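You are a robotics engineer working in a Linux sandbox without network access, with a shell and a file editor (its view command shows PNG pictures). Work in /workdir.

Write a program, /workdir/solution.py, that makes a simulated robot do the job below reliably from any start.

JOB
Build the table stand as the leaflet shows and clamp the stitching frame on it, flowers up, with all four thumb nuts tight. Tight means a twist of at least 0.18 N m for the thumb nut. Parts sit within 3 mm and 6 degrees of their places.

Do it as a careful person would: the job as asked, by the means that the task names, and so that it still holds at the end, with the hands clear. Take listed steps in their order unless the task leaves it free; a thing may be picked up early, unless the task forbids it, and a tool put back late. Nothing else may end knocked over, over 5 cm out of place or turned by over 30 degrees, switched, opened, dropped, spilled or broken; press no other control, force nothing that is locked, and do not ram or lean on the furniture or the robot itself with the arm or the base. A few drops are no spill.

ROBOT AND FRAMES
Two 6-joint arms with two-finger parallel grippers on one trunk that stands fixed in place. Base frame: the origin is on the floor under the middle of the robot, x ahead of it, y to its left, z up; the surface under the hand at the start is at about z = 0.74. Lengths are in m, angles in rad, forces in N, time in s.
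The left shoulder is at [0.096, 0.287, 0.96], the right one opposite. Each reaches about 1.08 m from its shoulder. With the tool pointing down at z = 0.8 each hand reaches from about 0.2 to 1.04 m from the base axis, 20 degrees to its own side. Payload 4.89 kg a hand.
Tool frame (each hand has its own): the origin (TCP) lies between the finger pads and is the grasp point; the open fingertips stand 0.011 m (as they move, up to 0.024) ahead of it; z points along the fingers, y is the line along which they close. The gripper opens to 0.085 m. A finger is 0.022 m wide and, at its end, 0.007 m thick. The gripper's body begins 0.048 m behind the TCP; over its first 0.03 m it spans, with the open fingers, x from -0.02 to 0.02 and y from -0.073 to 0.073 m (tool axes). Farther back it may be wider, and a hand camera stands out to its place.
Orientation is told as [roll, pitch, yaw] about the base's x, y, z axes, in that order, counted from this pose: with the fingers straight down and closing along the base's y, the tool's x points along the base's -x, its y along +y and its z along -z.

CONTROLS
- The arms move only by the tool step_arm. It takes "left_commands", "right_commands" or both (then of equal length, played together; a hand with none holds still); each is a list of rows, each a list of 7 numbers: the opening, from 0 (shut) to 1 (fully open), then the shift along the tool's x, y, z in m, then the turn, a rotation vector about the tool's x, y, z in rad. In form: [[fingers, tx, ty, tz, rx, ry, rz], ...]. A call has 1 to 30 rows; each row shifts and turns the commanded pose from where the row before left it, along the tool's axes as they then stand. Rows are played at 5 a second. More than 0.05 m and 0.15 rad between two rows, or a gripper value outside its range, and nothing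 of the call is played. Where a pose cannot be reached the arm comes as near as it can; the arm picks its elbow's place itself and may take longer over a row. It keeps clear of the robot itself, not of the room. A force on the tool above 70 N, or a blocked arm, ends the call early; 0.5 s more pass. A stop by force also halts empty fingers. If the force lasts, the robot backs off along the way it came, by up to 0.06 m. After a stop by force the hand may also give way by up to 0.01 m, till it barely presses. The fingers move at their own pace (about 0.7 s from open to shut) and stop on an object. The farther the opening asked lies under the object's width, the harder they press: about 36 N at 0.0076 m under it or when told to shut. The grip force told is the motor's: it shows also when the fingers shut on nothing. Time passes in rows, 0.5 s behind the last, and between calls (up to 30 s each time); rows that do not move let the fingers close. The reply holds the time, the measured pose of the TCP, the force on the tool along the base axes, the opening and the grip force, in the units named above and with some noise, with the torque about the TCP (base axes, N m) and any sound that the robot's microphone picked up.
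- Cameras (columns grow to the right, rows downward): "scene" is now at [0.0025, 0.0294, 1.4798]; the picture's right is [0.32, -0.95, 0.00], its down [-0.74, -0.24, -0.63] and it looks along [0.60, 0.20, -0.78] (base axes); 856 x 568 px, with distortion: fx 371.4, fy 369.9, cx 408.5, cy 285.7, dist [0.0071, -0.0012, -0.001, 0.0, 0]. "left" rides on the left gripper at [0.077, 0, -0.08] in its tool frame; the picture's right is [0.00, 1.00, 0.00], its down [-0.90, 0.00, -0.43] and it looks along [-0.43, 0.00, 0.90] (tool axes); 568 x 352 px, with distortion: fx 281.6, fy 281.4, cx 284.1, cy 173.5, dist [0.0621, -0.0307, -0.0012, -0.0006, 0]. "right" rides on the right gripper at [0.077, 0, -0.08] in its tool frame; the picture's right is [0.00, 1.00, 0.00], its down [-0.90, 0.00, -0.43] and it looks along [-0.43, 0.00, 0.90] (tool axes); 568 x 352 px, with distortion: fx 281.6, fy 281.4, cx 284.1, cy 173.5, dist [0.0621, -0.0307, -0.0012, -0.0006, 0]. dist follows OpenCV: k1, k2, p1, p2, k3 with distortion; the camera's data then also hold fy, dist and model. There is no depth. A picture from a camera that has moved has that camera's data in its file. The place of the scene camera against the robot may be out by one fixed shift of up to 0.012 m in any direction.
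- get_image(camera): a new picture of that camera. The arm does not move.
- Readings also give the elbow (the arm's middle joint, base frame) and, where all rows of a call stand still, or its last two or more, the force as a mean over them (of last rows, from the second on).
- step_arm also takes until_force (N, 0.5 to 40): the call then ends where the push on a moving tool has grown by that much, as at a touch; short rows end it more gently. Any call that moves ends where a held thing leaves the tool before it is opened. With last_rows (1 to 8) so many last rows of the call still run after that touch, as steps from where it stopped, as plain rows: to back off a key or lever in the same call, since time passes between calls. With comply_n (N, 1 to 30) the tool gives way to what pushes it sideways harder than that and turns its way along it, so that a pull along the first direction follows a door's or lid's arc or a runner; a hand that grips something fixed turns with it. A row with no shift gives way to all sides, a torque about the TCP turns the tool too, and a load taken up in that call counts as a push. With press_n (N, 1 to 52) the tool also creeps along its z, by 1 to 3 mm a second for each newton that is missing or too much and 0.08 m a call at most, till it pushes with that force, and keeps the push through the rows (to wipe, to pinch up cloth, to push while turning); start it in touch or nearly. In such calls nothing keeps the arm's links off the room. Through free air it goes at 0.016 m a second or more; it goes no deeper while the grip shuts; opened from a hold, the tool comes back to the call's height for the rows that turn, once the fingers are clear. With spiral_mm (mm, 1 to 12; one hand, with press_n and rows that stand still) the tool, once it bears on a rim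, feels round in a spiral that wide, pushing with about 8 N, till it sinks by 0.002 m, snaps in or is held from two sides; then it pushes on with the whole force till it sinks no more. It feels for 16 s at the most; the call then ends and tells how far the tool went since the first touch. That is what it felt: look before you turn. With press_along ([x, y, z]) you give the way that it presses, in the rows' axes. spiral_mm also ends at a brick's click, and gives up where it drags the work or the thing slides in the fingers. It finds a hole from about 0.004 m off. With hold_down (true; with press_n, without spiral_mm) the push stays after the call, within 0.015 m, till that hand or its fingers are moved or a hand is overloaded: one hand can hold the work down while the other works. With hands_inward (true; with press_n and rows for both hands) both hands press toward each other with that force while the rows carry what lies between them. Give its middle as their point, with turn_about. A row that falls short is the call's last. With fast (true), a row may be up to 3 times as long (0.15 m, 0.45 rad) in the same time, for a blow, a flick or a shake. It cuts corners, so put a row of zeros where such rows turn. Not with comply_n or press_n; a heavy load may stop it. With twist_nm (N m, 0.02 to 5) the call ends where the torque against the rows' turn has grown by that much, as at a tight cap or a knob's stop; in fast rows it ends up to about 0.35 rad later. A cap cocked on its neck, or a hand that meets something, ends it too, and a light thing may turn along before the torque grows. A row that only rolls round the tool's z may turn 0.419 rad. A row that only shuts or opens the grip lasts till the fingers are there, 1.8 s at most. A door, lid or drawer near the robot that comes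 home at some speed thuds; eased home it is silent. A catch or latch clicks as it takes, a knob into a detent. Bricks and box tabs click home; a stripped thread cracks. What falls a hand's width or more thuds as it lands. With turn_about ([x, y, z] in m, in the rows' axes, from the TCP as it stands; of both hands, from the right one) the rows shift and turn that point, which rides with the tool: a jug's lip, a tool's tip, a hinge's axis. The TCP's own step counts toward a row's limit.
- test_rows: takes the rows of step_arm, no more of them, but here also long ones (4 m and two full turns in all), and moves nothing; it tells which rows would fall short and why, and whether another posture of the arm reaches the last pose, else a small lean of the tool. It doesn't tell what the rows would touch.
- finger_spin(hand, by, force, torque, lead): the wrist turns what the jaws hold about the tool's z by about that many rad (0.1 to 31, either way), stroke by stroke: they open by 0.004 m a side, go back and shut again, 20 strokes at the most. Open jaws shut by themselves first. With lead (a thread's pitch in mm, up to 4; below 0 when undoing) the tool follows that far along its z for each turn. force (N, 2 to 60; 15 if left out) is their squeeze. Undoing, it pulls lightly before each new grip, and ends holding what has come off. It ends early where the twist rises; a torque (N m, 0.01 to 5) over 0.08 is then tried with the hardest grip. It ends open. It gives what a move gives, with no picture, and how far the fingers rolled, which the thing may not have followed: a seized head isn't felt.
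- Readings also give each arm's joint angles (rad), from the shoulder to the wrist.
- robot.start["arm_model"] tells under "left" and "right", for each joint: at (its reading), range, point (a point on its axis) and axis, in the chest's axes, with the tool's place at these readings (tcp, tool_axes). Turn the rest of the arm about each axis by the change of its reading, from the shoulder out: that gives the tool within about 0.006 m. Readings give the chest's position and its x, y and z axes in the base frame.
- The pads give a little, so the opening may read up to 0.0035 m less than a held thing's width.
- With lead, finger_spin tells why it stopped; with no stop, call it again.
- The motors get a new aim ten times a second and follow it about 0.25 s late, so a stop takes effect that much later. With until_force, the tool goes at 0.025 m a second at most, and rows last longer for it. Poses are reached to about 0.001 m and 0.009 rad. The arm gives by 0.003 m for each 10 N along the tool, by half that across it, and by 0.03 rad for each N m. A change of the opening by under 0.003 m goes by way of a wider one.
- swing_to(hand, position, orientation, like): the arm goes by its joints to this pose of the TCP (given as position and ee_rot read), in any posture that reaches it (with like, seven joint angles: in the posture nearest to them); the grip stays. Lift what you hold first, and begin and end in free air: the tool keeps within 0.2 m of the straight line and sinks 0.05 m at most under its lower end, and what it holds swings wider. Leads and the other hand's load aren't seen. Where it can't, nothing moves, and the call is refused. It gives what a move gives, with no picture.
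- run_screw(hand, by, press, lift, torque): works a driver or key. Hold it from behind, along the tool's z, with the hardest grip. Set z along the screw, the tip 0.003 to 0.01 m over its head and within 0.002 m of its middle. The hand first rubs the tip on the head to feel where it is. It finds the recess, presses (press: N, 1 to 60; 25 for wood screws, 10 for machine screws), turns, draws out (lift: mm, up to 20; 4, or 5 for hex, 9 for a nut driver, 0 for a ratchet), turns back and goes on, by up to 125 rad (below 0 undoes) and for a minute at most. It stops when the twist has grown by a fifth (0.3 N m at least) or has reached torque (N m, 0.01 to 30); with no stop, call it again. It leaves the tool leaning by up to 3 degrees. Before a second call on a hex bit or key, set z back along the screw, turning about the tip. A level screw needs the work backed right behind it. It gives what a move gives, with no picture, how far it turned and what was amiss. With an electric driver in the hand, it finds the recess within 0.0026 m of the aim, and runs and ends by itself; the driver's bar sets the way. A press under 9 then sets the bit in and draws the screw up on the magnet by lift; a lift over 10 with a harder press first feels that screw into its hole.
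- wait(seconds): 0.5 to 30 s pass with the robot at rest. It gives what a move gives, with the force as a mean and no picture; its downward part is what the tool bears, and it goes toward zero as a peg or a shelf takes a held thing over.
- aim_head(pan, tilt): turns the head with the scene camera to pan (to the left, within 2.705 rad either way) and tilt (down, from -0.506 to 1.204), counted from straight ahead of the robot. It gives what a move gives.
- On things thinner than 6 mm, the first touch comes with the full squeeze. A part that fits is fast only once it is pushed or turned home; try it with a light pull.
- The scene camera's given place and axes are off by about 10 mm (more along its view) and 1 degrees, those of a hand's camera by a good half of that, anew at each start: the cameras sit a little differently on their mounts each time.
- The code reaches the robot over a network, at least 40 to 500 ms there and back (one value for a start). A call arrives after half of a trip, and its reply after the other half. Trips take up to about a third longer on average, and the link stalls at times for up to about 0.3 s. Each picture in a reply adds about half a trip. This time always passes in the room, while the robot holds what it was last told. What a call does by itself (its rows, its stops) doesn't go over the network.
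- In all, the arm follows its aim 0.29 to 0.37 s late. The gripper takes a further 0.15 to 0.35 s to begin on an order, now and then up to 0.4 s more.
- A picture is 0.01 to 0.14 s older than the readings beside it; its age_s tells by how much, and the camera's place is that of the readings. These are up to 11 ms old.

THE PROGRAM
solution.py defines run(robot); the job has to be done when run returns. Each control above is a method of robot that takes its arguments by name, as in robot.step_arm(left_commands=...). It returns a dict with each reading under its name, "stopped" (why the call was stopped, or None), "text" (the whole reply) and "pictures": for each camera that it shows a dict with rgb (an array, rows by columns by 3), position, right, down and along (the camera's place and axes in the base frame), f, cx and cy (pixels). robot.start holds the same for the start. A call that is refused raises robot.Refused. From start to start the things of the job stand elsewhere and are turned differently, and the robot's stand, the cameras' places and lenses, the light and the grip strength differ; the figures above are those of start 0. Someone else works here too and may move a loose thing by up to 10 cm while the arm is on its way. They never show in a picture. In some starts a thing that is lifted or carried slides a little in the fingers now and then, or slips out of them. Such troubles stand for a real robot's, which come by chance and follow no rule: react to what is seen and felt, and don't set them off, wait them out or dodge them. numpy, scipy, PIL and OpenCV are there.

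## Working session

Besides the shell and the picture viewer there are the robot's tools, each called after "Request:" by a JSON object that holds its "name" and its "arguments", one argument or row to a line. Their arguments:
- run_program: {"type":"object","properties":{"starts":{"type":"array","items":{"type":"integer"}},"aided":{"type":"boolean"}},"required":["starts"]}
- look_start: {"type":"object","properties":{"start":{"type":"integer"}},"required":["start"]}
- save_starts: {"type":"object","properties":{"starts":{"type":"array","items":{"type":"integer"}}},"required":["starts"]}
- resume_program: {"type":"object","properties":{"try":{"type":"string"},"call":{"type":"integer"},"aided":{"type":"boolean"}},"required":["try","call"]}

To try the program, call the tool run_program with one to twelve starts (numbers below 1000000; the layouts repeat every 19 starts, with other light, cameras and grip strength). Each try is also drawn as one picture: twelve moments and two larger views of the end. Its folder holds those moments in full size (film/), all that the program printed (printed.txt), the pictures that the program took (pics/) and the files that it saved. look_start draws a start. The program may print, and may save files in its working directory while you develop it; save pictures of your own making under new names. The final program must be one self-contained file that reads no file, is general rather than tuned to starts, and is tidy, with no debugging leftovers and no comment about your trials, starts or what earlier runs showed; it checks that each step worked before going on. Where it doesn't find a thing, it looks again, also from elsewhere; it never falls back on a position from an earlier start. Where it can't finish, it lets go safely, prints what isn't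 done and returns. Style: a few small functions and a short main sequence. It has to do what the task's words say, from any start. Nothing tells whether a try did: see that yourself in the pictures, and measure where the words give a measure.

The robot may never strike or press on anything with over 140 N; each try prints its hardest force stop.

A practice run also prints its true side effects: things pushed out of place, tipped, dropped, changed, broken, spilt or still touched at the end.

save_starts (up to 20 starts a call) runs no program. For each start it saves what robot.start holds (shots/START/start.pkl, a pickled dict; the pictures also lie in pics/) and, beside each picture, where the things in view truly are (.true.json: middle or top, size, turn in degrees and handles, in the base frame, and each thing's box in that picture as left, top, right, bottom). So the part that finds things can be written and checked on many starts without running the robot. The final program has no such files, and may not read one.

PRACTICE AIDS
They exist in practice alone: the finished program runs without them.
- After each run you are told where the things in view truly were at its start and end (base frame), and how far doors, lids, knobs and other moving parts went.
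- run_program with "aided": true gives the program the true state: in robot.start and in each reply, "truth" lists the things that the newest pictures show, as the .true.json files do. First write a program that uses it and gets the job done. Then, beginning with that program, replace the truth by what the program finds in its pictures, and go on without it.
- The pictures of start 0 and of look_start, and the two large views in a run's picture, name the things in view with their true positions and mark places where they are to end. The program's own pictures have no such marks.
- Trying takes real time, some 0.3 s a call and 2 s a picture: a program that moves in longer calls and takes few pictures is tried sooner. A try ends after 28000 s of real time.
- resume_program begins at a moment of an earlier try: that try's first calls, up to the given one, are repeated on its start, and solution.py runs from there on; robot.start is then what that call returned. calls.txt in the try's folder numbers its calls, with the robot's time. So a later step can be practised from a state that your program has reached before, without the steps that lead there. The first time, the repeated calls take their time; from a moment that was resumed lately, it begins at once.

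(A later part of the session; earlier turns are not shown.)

```bash
cd /workdir && wc -l src/*.py && cat src/c_vision.py
```

```text
    74 src/a_geometry.py
   108 src/a_log.py
   196 src/b_shapes.py
   327 src/c_vision.py
   181 src/d_arm.py
   191 src/e_plan.py
   237 src/f_bench.py
   489 src/g_job.py
  1803 total


# ---------------------------------------------------------------- seeing

COLOURS = ['clear', 'wood', 'brass', 'white', 'teal', 'red', 'table']
BIT = {colour: 1 << k for k, colour in enumerate(COLOURS)} | {'any': 1, 'hole': 1, 'flower': 32}
MOUNT = pose((0.077, 0, -0.08), (0, np.radians(-25.5), 0)) @ mm(yaw=90)


def tint_of(rgb):
    return np.log((rgb[..., ::2] + 4) / (rgb[..., 1:2] + 4))


def camera_pose(picture):
    axes = np.array([picture['right'], picture['down'], picture['along']]).T
    return pose(picture['position'], Rotation.from_matrix(axes).as_rotvec())


class Camera:
    """A hand camera: its lens, the correction found for its mount, and the table's tint in it."""

    def __init__(self, picture):
        self.fix, self.tints = np.eye(4), []
        self.K = np.array([[picture['f'], 0, picture['cx']], [0, picture['fy'], picture['cy']], [0, 0, 1]])
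        self.size = picture['rgb'].shape[1::-1]
        self.unbend = cv2.initUndistortRectifyMap(self.K, np.array(picture['dist'], float), None, self.K, self.size, cv2.CV_32FC2)[0]
        self.inside = ((self.unbend > 3) & (self.unbend < np.subtract(self.size, 4))).all(2)

    def clear_of_hand(self, width, load):
        pixels = np.stack(np.meshgrid(*(np.arange(1.5, n, 4) for n in self.size), 1), -1)
        mount = MOUNT @ self.fix
        rays = carry(mount, pixels.reshape(-1, 3) @ inv(self.K).T)
        hidden = gripper(round(width * 1000)).entries(mount[:3, 3], rays)[:, 4:].min(1) < 1
        if load:
            hidden |= load.hides(mount[:3, 3], rays)
        hidden = cv2.dilate(hidden.reshape(pixels.shape[:2]).astype(np.uint8), np.ones((3, 3)))
        return self.inside & (cv2.resize(hidden, self.size, interpolation=cv2.INTER_NEAREST) == 0)

    def learn_tint(self, view):
        """The table is the greenest of the large surfaces."""
        pixels = view.image[::4, ::4].reshape(-1, 3)
        tint = tint_of(pixels[pixels[:, 1] > 60])
        self.tints.append(np.median(tint[tint[:, 0] <= np.percentile(tint[:, 0], 15)], 0))


class View:
    """One picture of a hand camera. The fingers are masked out, and so is the load if it is given."""

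    def __init__(self, picture, camera, width, load=None):
        self.camera, self.width, self.load, self.told = camera, width, load, camera_pose(picture)
        self.tool = self.told @ inv(MOUNT)
        self.picture = picture  # dev
        image = cv2.remap(picture['rgb'].astype(np.float32), camera.unbend, None, cv2.INTER_CUBIC, borderMode=cv2.BORDER_REPLICATE)
        self.image = np.maximum(cv2.GaussianBlur(image, (0, 0), 0.6), 0)

    @property
    def T(self):
        return self.told @ self.camera.fix

    def labels(self):
        """One bit a pixel for each of COLOURS."""
        red, blue = np.moveaxis(tint_of(self.image) - np.median(self.camera.tints, 0).astype(np.float32), -1, 0)
        glare = self.image[..., :2].max(2) > 240
        kinds = [True, (red > 0.13) & (red < 0.85) & (blue < 0.1) | glare, (blue < -0.3) & (red < 0.6) & (red > -0.05) | glare,
                 (red > -0.03) & (red < 0.3) & (blue > 0.02) | glare, red < -0.15, red > 0.65, (abs(red) < 0.1) & (abs(blue) < 0.16)]
        return sum(np.uint8(1 << k) * kind for k, kind in enumerate(kinds)) * self.camera.clear_of_hand(self.width, self.load)

    def project(self, points):
        T = self.T
        local = (points - T[:3, 3]) @ (T[:3, :3] @ self.camera.K.T)
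        return (local[:, :2] / np.maximum(local[:, 2:], 1e-3)).astype(np.float32)

    def labels_at(self, points, others=()):
        """The labels where these points show; 0 where they are hidden or outside the picture."""
        if not len(points):
            return np.zeros(0, np.uint8)
        labels = cv2.remap(self.labels, self.project(points)[None], None, cv2.INTER_NEAREST)[0]
        eye = self.T[:3, 3]
        for other in others:
            labels[other.hides(eye, points)] = 0
        return labels

    def in_the_way(self, thing, others):
        """Those of the other things that may hide some of this one."""
        others = [other for other in others if other is not thing]
        rays = np.array([t.middle - self.T[:3, 3] for t in [thing, *others]])
        size = np.arcsin(np.minimum(np.array([t.shape.radius for t in [thing, *others]]) / norm(rays, axis=1), 1))
        apart = np.arccos(np.clip(unit(rays) @ unit(rays[0]), -1, 1))
        return list(itertools.compress(others, (apart < size + size[0])[1:]))

    def shown(self, thing, others):
        """Indices of the thing's edge points that should show in this picture."""
        i = thing.shape.edges_from(thing.own(self.T[:3, 3]))
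        return i[self.labels_at(carry(thing.T, thing.shape.points[i]), self.in_the_way(thing, others)) > 0]

    def outlines(self, things):
        """A mask with the top bit set along the edges of these things."""
        mask = np.zeros_like(self.labels)
        for thing in things:
            i = self.shown(thing, things)
            points, half = thing.shape.points[i], 0.003 * thing.shape.tangents[i]
            ends = np.stack([self.project(carry(thing.T, points + side * half)) for side in BOTH], 1)
            cv2.polylines(mask, list(np.round(ends).astype(np.int32)), False, 128, 4)
        return mask

    def match(self, thing, i, reach):
        """For these edge points: place, pixels per metre across the edge, offset and strength of the nearest edge."""
        points, along = carry(thing.T, thing.shape.points[i]), thing.shape.tangents[i] @ thing.T[:3, :3].T
        across = unit(np.cross(points - self.T[:3, 3], along))
        pixels = self.project(points)
        step, run = self.project(points + across * 1e-3) - pixels, unit(self.project(points + along * 1e-3) - pixels)
        normal = run[:, ::-1] * np.float32([1, -1])
        offsets = np.arange(-reach - 1, reach + 1.1, 0.5, dtype=np.float32)
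        line = pixels[:, None] + offsets[:, None] * normal[:, None]
        a, b, c = (cv2.remap(self.image, line + k * run[:, None], None, cv2.INTER_LINEAR, borderMode=cv2.BORDER_REPLICATE)
                   for k in (-1, 0, 1))
        profile = (a + b + c) / 3
        slope = norm(profile[:, 2:] - profile[:, :-2], axis=2)
        before, here, after, offsets = slope[:, :-2], slope[:, 1:-1], slope[:, 2:], offsets[2:-2]
        peak = (here >= after) & (here > before) & (here > norm(a - c, axis=2)[:, 2:-2])
        k = np.arange(len(i)), np.argmax(peak * np.sqrt(here) * np.exp(-(offsets / reach) ** 2), 1)
        offset = offsets[k[1]] + 0.25 * (before[k] - after[k]) / np.minimum(before[k] - 2 * here[k] + after[k], -1e-6)
        scale = 1e3 * (step * normal).sum(1, keepdims=True)
        return points, across * scale, np.where(peak[k], offset, 0), peak[k] * np.clip((here[k] - 2) / 10, 0, 1)

    def colours_agree(self, thing, others):
        """For each inner point of the thing that shows, whether it has its colour; holes have to be dark, flowers count more."""
        points, wanted = carry(thing.T, thing.shape.inner), thing.shape.colours_from(thing.own(self.T[:3, 3]))
        labels = self.labels_at(points, [o for o in self.in_the_way(thing, others) if o.gaps(points).min() > 0])
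        agree, holes = labels & [BIT[colour] for colour in wanted] > 0, wanted == 'hole'
        if holes.any() and not holes.all():
            light = cv2.remap(self.image, self.project(points)[None], None, cv2.INTER_LINEAR)[0].sum(1)
            agree[holes] = light[holes] < 0.85 * np.median(light[~holes])
        return np.repeat(agree, (labels > 0) * np.where(wanted == 'flower', 4, 1))


FLAT = (0.02, 0.02, 0, 0, 0, 0.3)
FREE = (0.02, 0.02, 0.004, 0.1, 0.1, 0.3)
LEANING = (0.02, 0.02, 0.01, 0.15, 0.15, 0.3)
LIKELY, SURE = 0.45, 0.68


def fit(thing, views, spread=FLAT, others=(), reaches=(6, 4, 3, 2, 2), frame=None, camera=None):
    """Move the thing till its edges lie on those in the pictures; `spread` says how freely along and about
    the axes of `frame`. With a camera, its correction is found too."""
    frame = pose(thing.middle) if frame is None else frame
    spread = np.r_[spread, np.repeat([0.01, 0.02], 3) * (camera is not None)]
    start, fix, x = inv(frame) @ thing.T, camera and camera.fix, np.zeros(12)
    for n, reach in enumerate(reaches):
        if n % 3 == 0:
            shown = [(view, i) for view in views if len(i := view.shown(thing, others))]
        if not shown:
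            break
        rows = []
        for view, i in shown:
            points, across, offset, strength = view.match(thing, i, reach)
            levers = [np.c_[across @ T[:3, :3], np.cross(points - T[:3, 3], across) @ T[:3, :3]] for T in (frame, view.T)]
            rows.append(np.c_[levers[0], -levers[1], offset, strength])
        rows = np.concatenate(rows)
        J, offset, step = rows[:, :12] * spread, rows[:, 12], np.zeros(12)
        for width in (1.0, 0.6, 0.4, 0.3, 0.25):
            weight = rows[:, 13] / (1 + ((offset - J @ step) / (reach * width)) ** 2)
            step = np.linalg.solve(J.T @ (weight[:, None] * J) + np.eye(12), J.T @ (weight * offset) - x)
        x += step
        thing.move_to(frame @ pose(*np.split((x * spread)[:6], 2)) @ start)
        if camera:
            camera.fix = fix @ pose(*np.split((x * spread)[6:], 2))
    return thing


def likeness(thing, views, others=()):
    """From 0 to 1, how well the pictures show the thing there: its edges, weighed by its colours."""
    edges, colours = [], []
    for view in views:
        i = view.shown(thing, others)
        if len(i):
            _, _, offset, strength = view.match(thing, i, 2)
            edges += list(np.minimum(2 * strength, 1) * np.exp(-(offset / 1.5) ** 2))
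            colours += list(view.colours_agree(thing, others))
    return float(sum(edges) / (len(edges) + 6) * (0.2 + 0.8 * (sum(colours) + 0.5) / (len(colours) + 1)))


def best_fit(thing, starts, views, spread, others=(), frame=None, reaches=(10, 6, 4, 3, 2, 2)):
    """The likeness and the pose of the best of the fits from these starting poses."""
    fits = [fit(Thing(thing.kind, T, thing.shape), views, spread, others, reaches, frame) for T in starts]
    return best((likeness(seen, views, others), seen.T) for seen in fits)


def best_views(thing, views, others, count=5):
    """The nearest of the pictures that show much of the thing."""
    points = carry(thing.T, thing.shape.skin[::max(1, len(thing.shape.skin) // 30)]) + 0.002 * UP
    worth = [(view.labels_at(points, view.in_the_way(thing, others)) > 0).mean() / norm(view.T[:3, 3] - thing.middle)
             for view in views]
    return [views[k] for k in np.argsort(worth)[::-1][:count] if worth[k] > 0.25 * max(worth)]


class Mosaic:
    """Pictures laid over each other on level planes, to look for a shape at every place and turn.
    Where the things that are known are given, their edges are left out, and so are faint ones like the wood's grain."""
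    CELL, WAYS = 0.002, 8

    def __init__(self, views, low, high, known=()):
        self.views, self.low, self.faint, self.planes = views, np.array(low), 300 if known else 60, {}
        self.labels = {view: view.labels | view.outlines(known) for view in views}
        self.size = np.ceil((high - self.low) / self.CELL).astype(int)

    def flatten(self, view, z):
        """The window of cells that a picture shows on a plane, and there its edge directions and labels."""
        T, K = view.T, view.camera.K
        rays = np.c_[rect(*view.camera.size) + K[:2, 2], np.ones(4)] @ (T[:3, :3] @ inv(K)).T
        ends = np.clip(rays[:, :2] / np.maximum(-rays[:, 2:], 1e-3), -1.1, 1.1) * (T[2, 3] - z) + T[:2, 3]
        low, high = np.clip((np.array([ends.min(0), ends.max(0)]) - self.low) / self.CELL, 0, self.size).astype(int)
        if (high - low).min() < 3:
            return np.s_[:0, :0], 0, 0
        cells = np.c_[[0, self.CELL, 0], [self.CELL, 0, 0], [*self.low + low * self.CELL, z] - T[:3, 3]]
        rgb, labels = (cv2.warpPerspective(image, K @ T[:3, :3].T @ cells, (high - low)[::-1], flags=how | cv2.WARP_INVERSE_MAP)
                       for image, how in ((view.image, cv2.INTER_LINEAR), (self.labels[view], cv2.INTER_NEAREST)))
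        gx, gy = (cv2.Sobel(rgb, -1, *d, scale=1 / 8) for d in ((0, 1), (1, 0)))
        xx, yy, xy = (product @ np.ones(3, np.float32) for product in (gx * gx, gy * gy, gx * gy))
        edges = np.array([xx - yy, 2 * xy]) / (xx + yy + self.faint) * ((labels > 0) & (labels < 128))
        return np.s_[low[0]:high[0], low[1]:high[1]], edges, labels

    def plane(self, z):
        """Maps (0 to 255) of edges in each direction and of each colour at this height."""
        if z not in self.planes:
            turns, votes = np.zeros((2, *self.size), np.float32), np.zeros((len(COLOURS), *self.size), np.uint8)
            for view in self.views:
                window, edges, labels = self.flatten(view, z)
                turns[:, *window] += edges
                for k in range(len(COLOURS)):
                    votes[k][window] += (labels >> k) & 1
            share = 255 / (votes[0] + np.float32(0.3))
            ways, blunt = np.arange(self.WAYS, dtype=np.float32) * 2 * np.pi / self.WAYS, 0.3 * np.hypot(*turns)
            edges = [np.maximum(0, turns[0] * np.cos(a) + turns[1] * np.sin(a) - blunt) / 0.7 for a in ways]
            self.planes[z] = {name: (share * m).astype(np.uint8) for name, m in [*enumerate(edges), *zip(COLOURS, votes)]}
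        return self.planes[z]

    def right_edge(self):
        """The y at which the table ends."""
        return self.low[1] + self.CELL * np.argmax((self.plane(TABLE)['table'] > 80).sum(0) > 50)

    def bare_spots(self):
        """The middles of the widest bare places of the table."""
        room, spots = cv2.distanceTransform((self.plane(TABLE)['table'] > 80).astype(np.uint8), cv2.DIST_L2, 5) * self.CELL, []
        while room.max() > 0.03:
            peak = np.unravel_index(room.argmax(), room.shape)
            spots.append(self.low + np.multiply(peak, self.CELL))
            cv2.circle(room, (int(peak[1]), int(peak[0])), 45, 0, -1)
        return spots

    def can_lie(self, thing, others):
        """Whether the thing is clear of the others, and borne by one of them or by this table rather than the next one."""
        low, high = np.maximum((np.array([thing.low[:2] - 0.04, thing.high[:2] + 0.04]) - self.low) / self.CELL, 0).astype(int)
        table = self.plane(TABLE)['table'][low[0]:high[0], low[1]:high[1]] > 80
        under = thing.skin[thing.skin[:, 2] < thing.low[2] + 0.012] - 0.006 * UP
        borne = thing.low[2] < TABLE + 0.012 and table.sum() > 50 or any(other.gap_from(under, 0.01) < 0.003 for other in others)
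        return borne and thing.low[2] > TABLE - 0.008 and not any(thing.overlaps(other) for other in others)

    def guesses(self, shape, rest, others=(), turns=2 * np.pi, slack=0):
        """Poses of the shape, resting as given and clear of the other things, the likeliest first."""
        above = Thing('', rest, shape).own(rest[:3, 3] + (1e-4, 2e-4, 50))
        i = shape.edges_from(above)
        i, colours = i[np.unique(np.linspace(0, len(i) - 1, 90).astype(int))], shape.colours_from(above)
        inner = np.isin(colours, COLOURS)
        points, along = carry(rest, np.r_[shape.points[i], shape.inner[inner]]), shape.tangents[i] @ rest[:3, :3].T
        heights, reach = np.round(points[:, 2] / 0.006) * 0.006, norm(points[:, :2], axis=1).max()
        stride = 1 + (reach > 0.06)
        cell, best = stride * self.CELL, np.zeros(self.size // stride, np.float32)
        pad, turn = int(reach / cell) + 2, np.zeros_like(best)

        @functools.lru_cache(None)
        def layer(z, name):
            grown = cv2.dilate(self.plane(z)[name], np.ones((2 * (stride + slack) - 1,) * 2))
            return np.pad(grown[::stride, ::stride], pad).astype(np.uint16)

        def mean(cells, heights, names):
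            total = np.zeros(best.shape, np.uint16)
            for (x, y), z, name in zip(cells, heights, names):
                total += layer(z, name)[x:x + best.shape[0], y:y + best.shape[1]]
            return total * np.float32(1 / 255 / max(len(names), 1))

        for yaw in np.arange(0, turns, 1.5 * cell / reach):
            cells = np.round(carry(pose(turn=UP * yaw), points)[:, :2] / cell).astype(int) + pad
            ways = np.round((np.arctan2(along[:, 1], along[:, 0]) + yaw + np.pi / 2) * self.WAYS / np.pi).astype(int) % self.WAYS
            score = mean(cells, heights, ways)
            for colour in set(colours[inner]):
                k = len(i) + np.flatnonzero(colours[inner] == colour)
                score *= 0.1 + np.minimum(1.6 * mean(cells[k], heights[k], [colour] * len(k)), 1)
            turn[score > best] = yaw
            best = np.maximum(best, score)
        peaks = np.argwhere((best == cv2.dilate(best, np.ones((7, 7)))) & (best > 0.03))
        peaks = peaks[np.argsort(-best[*peaks.T])[:300]]
        things = (Thing('', pose((*self.low + peak * cell, 0), UP * turn[*peak]) @ rest, shape) for peak in peaks)
        return (thing.T for thing in things if self.can_lie(thing, others))

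    def search(self, model, outline, rests, others, count, least, leaning=False):
        """Fits of the model to the pictures, with their likeness, till `count` good ones are among them.
        The outline of an upturned dish fits an upright one too, so it counts for less."""
        spins = [model.kind in ROUND and lean_of(rest) < 0.1 for rest in rests]
        guesses = [self.guesses(outline, rest, others, 1e-3 if spin else 2 * np.pi) for rest, spin in zip(rests, spins)]
        spread, reaches = LEANING if leaning else FLAT, (12, 8, 6, 4, 3, 2)[1 if leaning else 3 * (outline is model.shape):]
        found = []
        for rank in range(2 + 250 // len(rests) if leaning else count + 2 + (count + 8) // len(rests)):
            for T, spin in zip((next(guess, None) for guess in guesses), spins):
                if T is not None:
                    middle = pose(Thing('', T, outline).middle)
                    views = best_views(Thing('', T, model.shape), self.views, others, 5 - leaning)
                    for half_turn in (0, np.pi)[:2 - spin]:
                        thing = Thing(model.kind, middle @ pose(turn=UP * half_turn) @ inv(middle) @ T, model.shape)
                        fit(thing, views, spread, others, reaches)
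                        doubt = 0.06 * leaning + 0.2 * (thing.kind == 'dish' and thing.T[2, 2] < -0.5)
                        if not leaning or self.can_lie(thing, others):
                            found.append((likeness(thing, views, others) / (1 + doubt), thing))
            if rank > count - 2 * leaning and len(distinct(found, min(least + 0.12, SURE))) >= count:
                break
        log('  search', model.kind, len(rests), rank, [(round(s, 2), pp(t.T, 0)) for s, t in distinct(found, 0.3)[:count + 1]])
        return found


def distinct(found, least):
    """Of fits with their likeness, the good ones that do not overlap a better one, the best first."""
    kept = []
    for score, thing in sorted(found, key=lambda pair: -pair[0]):
        if score > least and not any(thing.overlaps(other) for _, other in kept):
            kept.append((score, thing))
    return kept
```

```bash
cd /workdir && cat src/f_bench.py src/a_log.py
```

```text
# ---------------------------------------------------------------- knowing where things are

LOOSE = {'frame': 1, 'side bar': 2, 'dish': 1, 'pincushion': 1, 'holder': 1, 'toe clamp': 4, 'thumb nut': 4}
AREA = (0.25, -0.5), (1.1, 0.85)
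LEANS = [(a, b, 0) for a, b in itertools.product((0, -0.2, 0.2, -0.55, 0.55), repeat=2) if abs(a) + abs(b) < 0.6]
TOPPLES = [(a, b, 0) for a, b in itertools.product(np.arange(-5, 6) * 0.15, repeat=2) if np.hypot(a, b) < 0.8]


class Bench:
    """The two arms and what is known of the things on the table."""

    def __init__(self, robot):
        self.arms = [Arm(robot, side) for side in ('left', 'right')]
        self.board = Thing('board', np.eye(4))
        self.all = [self.board, Thing('leaflet', np.eye(4))]
        for name, contents in RACKS.items():
            rack = Thing(name, np.eye(4))
            self.all += [rack] + [Thing(kind, seat, on=rack) for kind, seat in contents]
        self.all += [Thing(kind, np.eye(4)) for kind, count in LOOSE.items() for _ in range(count)]
        self.lost, self.spots = [thing for thing in self.all if not thing.on], []
        self.arm, self.held, self.begun = self.arms[0], None, {}

    def known(self, *without):
        """The things whose places are known, but for these and what rides on them."""
        gone = [*self.lost, *without]
        return [thing for thing in self.all if thing not in gone and thing.on not in gone and thing is not self.held]

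    def mounted(self, kind, place):
        """The part of this kind that sits at this place of the stand, or None."""
        there = (self.board.T @ place)[:3, 3]
        return next((t for t in self.known() if t.on is self.board and t.kind == kind and norm(t.T[:3, 3] - there) < 0.02), None)

    def whole(self, base):
        """A thing and what rides on it, as one."""
        riders = [(thing.shape, inv(base.T) @ thing.T) for thing in self.all if thing.on is base]
        return Thing(base.kind, base.T, joined([(base.shape, np.eye(4))] + riders) if riders else base.shape)

    def shift(self, base, T):
        change = T @ inv(base.T)
        for thing in self.all:
            if base in (thing, thing.on):
                thing.move_to(change @ thing.T)

    def lose(self, thing):
        thing.on = None
        self.lost += [thing] * (thing not in self.lost)

    def found(self, thing, T):
        self.shift(thing, T)
        self.lost.remove(thing)

    def go(self, target, arm=None):
        (arm or self.arm).travel(target, [thing for thing in self.all if thing is not self.held])

    def use(self, arm):
        """Take the other arm out of the way."""
        for other in self.arms:
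            if other is not arm and not other.parked:
                self.go(other.park, other)
            other.parked = other is not arm
        self.arm = arm
        return arm

    def survey(self, arm):
        """Pictures of this arm's half of the table from high up."""
        views, rows = [], [(0.45, 0), (0.58, 0.06), (0.68, 0.15)]
        self.use(arm).opening = 0 if arm.load else 0.085
        for y, order in zip((0.15 + 0.43 * arm.sign, 0.13 + 0.15 * arm.sign), (1, -1)):
            for x, ahead in rows[::order]:
                self.go(arm.looking((x, y, 1.15), (x + ahead, y, TABLE)))
                views.append(arm.look(arm.load))
        return views

    def circle(self, arm, point):
        """Pictures of a place from four sides."""
        views, toward = [], unit((arm.foot - point) * (1, 1, 0))
        self.use(arm).opening = 0 if arm.load else 0.085
        for turn, back in ((-1.9, 0.12), (-0.6, 0.2), (0.6, 0.06), (1.9, 0.12)):
            heading = np.arctan2(-toward[1], -toward[0]) + turn
            for k, height in itertools.product(np.arange(0, 0.4, 0.02), (1.06, 1.12, 1.18)):
                eye = point * (1, 1, 0) + k * toward - back * level(heading) + UP * height
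                T = arm.looking(eye, point + 0.3 * k * toward - 0.02 * level(heading), heading)
                if arm.spare(T) > 0.02 and arm.is_free(T[None], self.known()):
                    self.go(T)
                    views.append(arm.look(arm.load))
                    break
        return views

    def find_board(self, camera, views):
        """The bare board, as a camera shows it that is still to be corrected."""
        found = []
        for T in itertools.islice(Mosaic(views, *AREA).guesses(self.board.shape, pose(UP * TABLE), (), np.pi / 2, 3), 4):
            board = fit(Thing('board', T), views, reaches=(12, 8, 6, 4, 3), camera=camera)
            found.append((likeness(board, views), board.T))
            camera.fix = np.eye(4)
        log('  board', [(round(s, 2), pp(T)) for s, T in found])
        return best(found + [(0, None)])

    def calibrate(self, arm):
        """Survey the table, and correct the hand camera by the board's edges, seen from all sides."""
        views, first = self.survey(arm), self.board in self.lost
        for view in views:
            arm.camera.learn_tint(view)
        score, T = self.find_board(arm.camera, views) if first else (1, self.board.T)
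        if score < 0.45:
            raise Setback('the board is not found')
        near, spread = self.circle(arm, T[:3, 3] + 0.011 * UP), (0.02, 0.02, 0.003 * first, 0, 0, 0.1)
        board = fit(Thing('board', T), near, spread, reaches=(16, 12, 8, 6, 4), camera=arm.camera)
        board = max((Thing('board', board.T @ mm(yaw=90 * k)) for k in range(4)), key=lambda thing: likeness(thing, near))
        fit(board, views + near, spread, reaches=(4, 3, 2, 2, 2), camera=arm.camera)
        log('  calibrated', arm.side, pp(board.T), round(likeness(board, near), 2), pp(arm.camera.fix))
        if likeness(board, near) < 0.7:
            arm.camera.fix = np.eye(4)
            self.lose(self.board)
            raise Setback('the board is not where it was seen')
        if first:
            self.found(self.board, board.T)
        for view in views + near:
            del view.labels
        return views + near

    def rests(self, kind, dropped=False, leans=((0, 0, 0),)):
        """The ways in which a thing may lie on the table or in the holder; once dropped, also on the board or up on the stand."""
        dropped &= kind in PARTS
        ways = PARTS[kind].rests if dropped or kind == 'pincushion' else [(0, 0)]
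        heights = [0, 0.022, 0.127][:1 + dropped * (1 + any(thing.kind == 'side bar' and thing.on for thing in self.all))]
        places = [*itertools.product(ways, heights, leans)] + [((0, 0), 0.007, (0, 0, 0))] * (kind == 'pincushion')
        return [resting(kind, way, self.board.T[2, 3] + height, lean) for way, height, lean in places]

    def sight(self, thing, views, spread=FLAT):
        """How well and where the pictures show a thing near its believed pose; a card's lean in its slot is left out."""
        seen = self.whole(thing) if thing is self.board else thing
        others = self.known(thing) if thing is self.board else [other for other in self.known() if other is not thing]
        fits = []
        for lean in (0, -0.035, 0.035, -0.07, 0.07) if thing.kind == 'card' else (0,):
            score, T = best_fit(seen, [thing.T @ pose(turn=(lean, 0, 0))], views, spread, others)
            fits.append((score, T @ pose(turn=(-lean, 0, 0))))
        return best(fits)

    def recall(self, part, views, around):
        """Look for a lost part in and over the free seats that parts of its kind come from or go to.
        Around a given place, a tall part may also lean far out of its seat."""
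        others, fits = self.known(), [(0.5, None, None, None)]
        seats = [(base, seat) for base in others for kind, seat in RACKS.get(base.kind, ()) if kind == part.kind]
        for base, seat in seats + [(self.board, seat) for seat in self.begun.get(part.kind, ())]:
            there = Thing(part.kind, base.T @ seat)
            if base in others and not any(other.kind == part.kind and other.overlaps(there) for other in others):
                starts = [shifted(there.T, UP * z) @ pose(turn=(lean, 0, 0))
                          for z in np.arange(0, PARTS[part.kind].depth + 4, 5) / 1000 for lean in (0, -0.06, 0.06)]
                if around is not None and part.kind in TALL and norm((there.middle - around)[:2]) < 0.2:
                    starts += [shifted(there.T, UP * 0.015 * norm(lean)) @ pose(turn=lean) for lean in TOPPLES]
                score, T = best_fit(there, starts, best_views(there, views, others, 3), FREE, others)
                log('  recall', part.kind, base.kind, round(score, 2), pp(inv(there.T) @ T))
                fits.append((score - 30 * max(0, norm((T - there.T)[:2, 3]) - 0.002 - 0.015 * lean_of(T)), T, base, there.T))
        _, T, base, seated = best(fits)
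        if base:
            self.found(part, T)
            if sits(part, seated):
                part.on = base
                part.move_to(seated)

    def seek(self, views, dropped=False, least=LIKELY, around=None):
        """Look for the lost things in these pictures; around a given place, also for parts that lean on something."""
        mosaic = Mosaic(views, *AREA)
        nears = [Mosaic(views, around[:2] - 0.26, around[:2] + 0.26, known) for known in (self.known(), ()) if around is not None]
        for kind in dict.fromkeys(thing.kind for thing in self.all if thing in self.lost):
            for thing in [thing for thing in self.lost if thing.kind == kind and dropped]:
                self.recall(thing, views, around)
            if lost := [thing for thing in self.lost if thing.kind == kind]:
                model, others = self.whole(lost[0]), self.known()
                outline, enough = (LEAFLET_FOOT, 0.25) if kind == 'leaflet' else (SHAPES[kind], least)
                found = mosaic.search(model, outline, self.rests(kind, dropped), others, len(lost), enough)
                for near in nears:
                    if kind in PARTS and len(distinct(found, SURE)) < len(lost):
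                        found += near.search(model, outline, self.rests(kind, True, LEANS), others, len(lost), SURE, True)
                for thing, (_, seen) in zip(lost, distinct(found, enough)):
                    self.found(thing, seen.T)
        return mosaic

    def get_to_know(self):
        """Correct both cameras, then find every thing and the places of the table where a part may be set down."""
        views = []
        for arm in self.arms:
            views += keep_trying(lambda: self.calibrate(arm), lambda: arm.settle(), 3)
        mosaic = self.seek(views)
        self.seek(views, True, 0.5)
        self.spots = mosaic.bare_spots() + [thing.middle[:2] for thing in self.known() if thing.kind in PARTS and not thing.on]
        for arm in self.arms:
            arm.surroundings = [Thing('surroundings', pose((0.7, mosaic.right_edge(), TABLE)), SURROUNDINGS)]

    def shows(self, thing, views):
        """The pictures that should show the thing best; none if even these would show little of it."""
        others = [other for other in self.known() if other is not thing]
        near = best_views(thing, views, others, 3)
        edges = near and len(thing.shape.edges_from(thing.own(near[0].T[:3, 3])))
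        return near if near and len(near[0].shown(thing, others)) > 0.25 * edges + 12 else []

    def review(self, views):
        """Drop from the known things those that these pictures should show but don't, and take up those that they clearly show."""
        for thing in sorted(self.known(), key=lambda thing: bool(thing.on)):
            if thing.on is not self.board and thing in self.known() and (near := self.shows(thing, views)):
                score, T = self.sight(thing, near)
                log('  review', thing.kind, round(score, 2), pp(inv(thing.T) @ T))
                if score > (0.2 if thing.kind == 'leaflet' else 0.3 if thing.on else 0.42):
                    self.shift(thing, T)
                else:
                    self.lose(thing)
        self.seek(views, True, SURE)

    def look_again(self):
        """Look round the hand's place, and over the whole table if something is still missing."""
        first, place = self.arm, self.arm.tool[:3, 3] * (1, 1, 0) + UP * TABLE
        views = self.circle(first, place)
        self.review(views)
        if self.lost:
            views += [view for arm in sorted(self.arms, key=lambda arm: arm is first) for view in self.survey(arm)]
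            self.review(views)
            self.seek(views, True, 0.5, place)
        self.use(first)
        if self.board in self.lost:
            raise Setback('the stand is not found')


def keep_trying(action, remedy, times):
    """Do the action; after each setback apply the remedy and do it anew."""
    for attempt in range(times):
        try:
            if attempt:
                remedy()
            return action()
        except Setback as setback:
            log('SETBACK', str(setback)[:150])
            print('setback:', setback)
            if attempt == times - 1:
                raise
import os, pickle, time  # dev
np.set_printoptions(precision=2, suppress=True, linewidth=200)  # dev
LOG, CALLS, STOP_AT, RESUME = [], [0, 0], None, None  # dev
def log(*a, level=1):  # dev
    if LOG: print(*a, file=LOG[0], flush=True)  # dev
def pp(T, n=1): return np.r_[T[:3, 3] * 1000, np.degrees(Rotation.from_matrix(T[:3, :3]).as_euler('xyz'))].round(n).tolist()  # dev
def tail(r): return [l for l in r['text'].split('\n') if not l.startswith(('left_', 'right_', 'chest', 'head', 'time_s'))]  # dev
class Counting:  # dev
    def __init__(s, robot): s.r, s.start, s.Refused = robot, robot.start, robot.Refused  # dev
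    def __getattr__(s, name):  # dev
        def call(**k):  # dev
            r = getattr(s.r, name)(**k); CALLS[0] += 1  # dev
            if r.get('time_s', 0) > DEV.get('cap', 2600): raise RuntimeError('cap')  # dev
            if name != 'get_image' and (odd := [l for l in tail(r) if l.strip() and not l.startswith(('stopped', 'fingers rolled', 'strokes', 'hardest press', 'stops so')) and 'joints allow' not in l and 'went since' not in l]): log('   TEXT', name, odd)  # dev
            return r  # dev
        return call  # dev
def dev_start(robot):  # dev
    DEV.update(DEV.get(int(os.getcwd().split('start')[-1].split('_')[0]) if 'start' in os.getcwd() else -1, {}))  # dev
    LOG.append(open('log.txt', 'w')); os.makedirs('st', exist_ok=True); CALLS.append(time.time())  # dev
    if RESUME: robot.start = {**pickle.load(open(os.path.dirname(RESUME) + '/start.pkl', 'rb')), 'now': robot.start}  # dev
    pickle.dump({k: v for k, v in robot.start.items() if k != 'now'}, open('st/start.pkl', 'wb'))  # dev
    return Counting(robot)  # dev
def dev_save(b, tag):  # dev
    log('==== call', CALLS[0], 'cpu', round(time.process_time()), 'real', round(time.time() - CALLS[2]))  # dev
    pickle.dump(TRACE, open('st/trace.pkl', 'wb'))  # dev
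    pickle.dump(([(t.T, t.on and b.all.index(t.on), t in b.lost) for t in b.all], b.spots, [(a.aim, a.opening, a.parked, a.camera.fix, a.camera.tints) for a in b.arms], CALLS[0], b.arm.surroundings and b.arm.surroundings[0].T), open('st/%04d.pkl' % CALLS[0], 'wb'))  # dev
def dev_restore(b, path=None):  # dev
    if not (path or RESUME): return False  # dev
    things, b.spots, arms, CALLS[0], *edge = pickle.load(open(path or RESUME, 'rb')); b.lost = []  # dev
    for t, (T, on, lost, *seats) in zip(b.all, things): t.move_to(T); t.on = None if on is None else b.all[on]; b.lost += [t] * lost  # dev
    for a, s in zip(b.arms, arms):  # dev
        a.aim, a.opening, a.parked, a.camera.fix, a.camera.tints = s; a.surroundings = [Thing('s', T, SURROUNDINGS) for T in edge if len(T)]  # dev
        if 'left_position' in a.robot.start.get('now', {}): a.note(a.robot.start['now'])  # dev
    return True  # dev
TRACE, DEV = [], {}  # dev
def dev_offset(T): return shifted(T, DEV.get('offset', 0) / 1000 * level(np.random.rand() * 7))  # dev
def dev_drop(b, seat):  # dev
    if DEV.get('drop', {}).get(b.held.kind) and (f := DEV['drop'][b.held.kind].pop(0)) >= 0:  # dev
        a = b.arm; end = shifted(b.board.T @ seat @ inv(a.load.T), UP * (PARTS[b.held.kind].depth / 1000 + .06))  # dev
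        def part(*targets):  # dev
            poses = [a.aim]  # dev
            for t in targets: poses += a.between(poses[-1], t)  # dev
            k = int(len(poses) * f); poses = (poses + poses[-1:] * 5)[1:k + 5][:30]; rows = []  # dev
            for i, T in enumerate(poses): step, a.aim = inv(a.aim) @ T, T; rows.append(np.round([(a.gripped + .008) / .085 * (i >= k), *step[:3, 3], *turn_of(step)], 7).tolist())  # dev
            a.call('step_arm', **{a.side + '_commands': rows})  # dev
        a.move = part  # dev
        try: b.go(end)  # dev
        finally: del a.move  # dev
        DEV['last'] = b.held; log('DROP', b.held.kind, pp(a.tool)); a.grip(0); raise Setback('dev drop')  # dev
def dev_truth(b):  # dev
    for t in b.arm.robot.get_image(camera='scene').get('truth', []):  # dev
        if (d := min((norm(k.middle - t['centre']) for k in b.known() if k.kind.split()[-1] in t['name']), default=1)) > .005: log('TRUTH', round(d * 1000), t)  # dev
def dev_fake(b):  # dev
    if b.held.kind in DEV.get('fake', {}): x, y, a = DEV['fake'].pop(b.held.kind); b.shift(b.board, b.board.T @ mm(x, y, 0, a)); log('FAKE')  # dev
def dev_step(arm, rows, tag='', **k):  # dev
    r = arm.robot.step_arm(**{arm.side + '_commands': rows}, **k); yaw = arm.reply[arm.side + '_ee_rot'][2]; arm.note(r)  # dev
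    if tag: log('TW', tag, 'dyaw %.3f' % wrap(yaw - r[arm.side + '_ee_rot'][2]), 'M', arm.torque[2], 'F', arm.force, 'g', r[arm.side + '_finger_force'], 'w', arm.width, (r['stopped'] or '')[:50])  # dev
def dev_roll(g, a, n): return [[g / .085, 0, 0, 0, 0, 0, a]] * n  # dev
def dev_twist(arm, T):  # dev
    if not DEV.get('twist'): return  # dev
    arm.move(T @ pose(turn=UP * (arm.posture(T)[1] - 1))); o = arm.opening; dev_step(arm, dev_roll(0, 0, 1))  # dev
    for tw in (.15, .18, .21, .24, .27, .3, .34, .38):  # dev
        dev_step(arm, dev_roll(0, 0, 5)); m = arm.torque[2]; dev_step(arm, dev_roll(0, .02, 22), 'probe %.2f from %.2f' % (tw, m), twist_nm=tw)  # dev
        if not arm.stopped: break  # dev
    dev_step(arm, dev_roll(o, 0, 1)); arm.take_up()  # dev
def dev_end(b):  # dev
    for place in STEPS[6][1] * DEV.get('retorque', 0): tighten(b, b.mounted('thumb nut', place), place)  # dev
def dev_trace(a, poses, options): TRACE.append((a.side, a.time, np.array(poses), options, a.tool, a.force, a.stopped))  # dev
FITS = []  # dev
def dev_fit(a, b, others): FITS.append((CALLS[1], a.kind, a.T, b, b, [(o.kind, o.T) for o in others])); LOG and pickle.dump(FITS, open('st/fits.pkl', 'wb'))  # dev
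def dev_view(view, side):  # dev
    if LOG: CALLS[1] += 1; log('      pic', CALLS[1], 'call', CALLS[0]); pickle.dump(({**view.picture, 'side': side}, view.width), open('st/p%03d.pkl' % CALLS[1], 'wb'))  # dev
def dev_lay(b):  # dev
    for kind, rests in DEV.get('lay', []):  # dev
      try:  # dev
        part = min((t for t in b.known() if t.kind == kind), key=lambda t: abs(t.middle[0] - .55)); z = b.board.T[2, 3]  # dev
        for rest in rests:  # dev
            P = Planner(b.arms, b.known(part)); ms = []  # dev
            for spot in sorted(b.spots, key=lambda s: norm(s - part.middle[:2])):  # dev
                stops = [Thing(kind, pose((*spot, 0), UP * y) @ resting(kind, rest, z)) for y in np.arange(12) * np.pi / 6]; stops = [alike(kind, s.T) for s in stops if all(s.gap_to(t, .06) > .04 for t in P.things)]  # dev
                for s in stops:  # dev
                    if m := P.move(kind, part.T, s) or P.move(kind, part.T, s, True):  # dev
                        nxt = rests[rests.index(rest) + 1:]  # dev
                        if not nxt or any(P.move(kind, m.goal, np.concatenate([alike(kind, pose((*spot, 0), UP * y) @ resting(kind, nxt[0], z)) for y in np.arange(12) * np.pi / 6]), c) for c in (False, True)): ms = [m]; break  # dev
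                if ms: break  # dev
            if not ms: log('LAY none', kind, rest); break  # dev
            m = ms[0]; log('LAY', kind, rest, m.arm.side, pp(inv(m.hold)), pp(m.goal)); pick(b, part, m); set_down(b, m.goal); is_seen_sitting(b, part, [m.arm.look()])  # dev
        b.lose(part); b.look_again(); dev_truth(b); dev_save(b, '')  # dev
        def right():  # dev
            for _ in range(4):  # dev
                others = [t for t in b.known() if t.kind == kind and lean_of(t.T) < .1 and t.T[2, 2] > 0]  # dev
                part = next((t for t in b.known() if t.kind == kind and t not in others), None)  # dev
                if part is None: log('RIGHT done', [t.kind for t in b.lost]); dev_truth(b); return  # dev
                P = Planner(b.arms, b.known(part)); goals = alike(kind, b.board.T @ dict(STEPS)[kind][0])  # dev
                m = P.relay(part, goals, b.spots, z, False) or P.relay(part, goals, b.spots, z, True)  # dev
                if not m: log('RIGHT none'); return  # dev
                log('RIGHT', kind, round(m.cost, 2), m.arm.side, pp(part.T), pp(inv(m.hold)), pp(m.goal)); pick(b, part, m); set_down(b, m.goal)  # dev
                if not is_seen_sitting(b, part, [m.arm.look()]): b.lose(part); b.look_again()  # dev
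        if kind in ('thumb nut', 'toe clamp'): keep_trying(right, lambda: recover(b), 4)  # dev
      except Setback as e: log('LAY failed', e); recover(b)  # dev
def dev_go_on(b, act, kind):  # dev
    try: act()  # dev
    except Setback as e:  # dev
        log('FAILED', kind, e); print('FAILED', kind, e)  # dev
        if kind in ('leg', 'side bar', 'frame', 'toe clamp'): raise  # dev
        recover(b)  # dev
        for t in [t for t in b.all if t in b.lost and t.kind == kind]: b.all.remove(t); b.lost.remove(t)  # dev
    DEV['last'] = None  # dev
```

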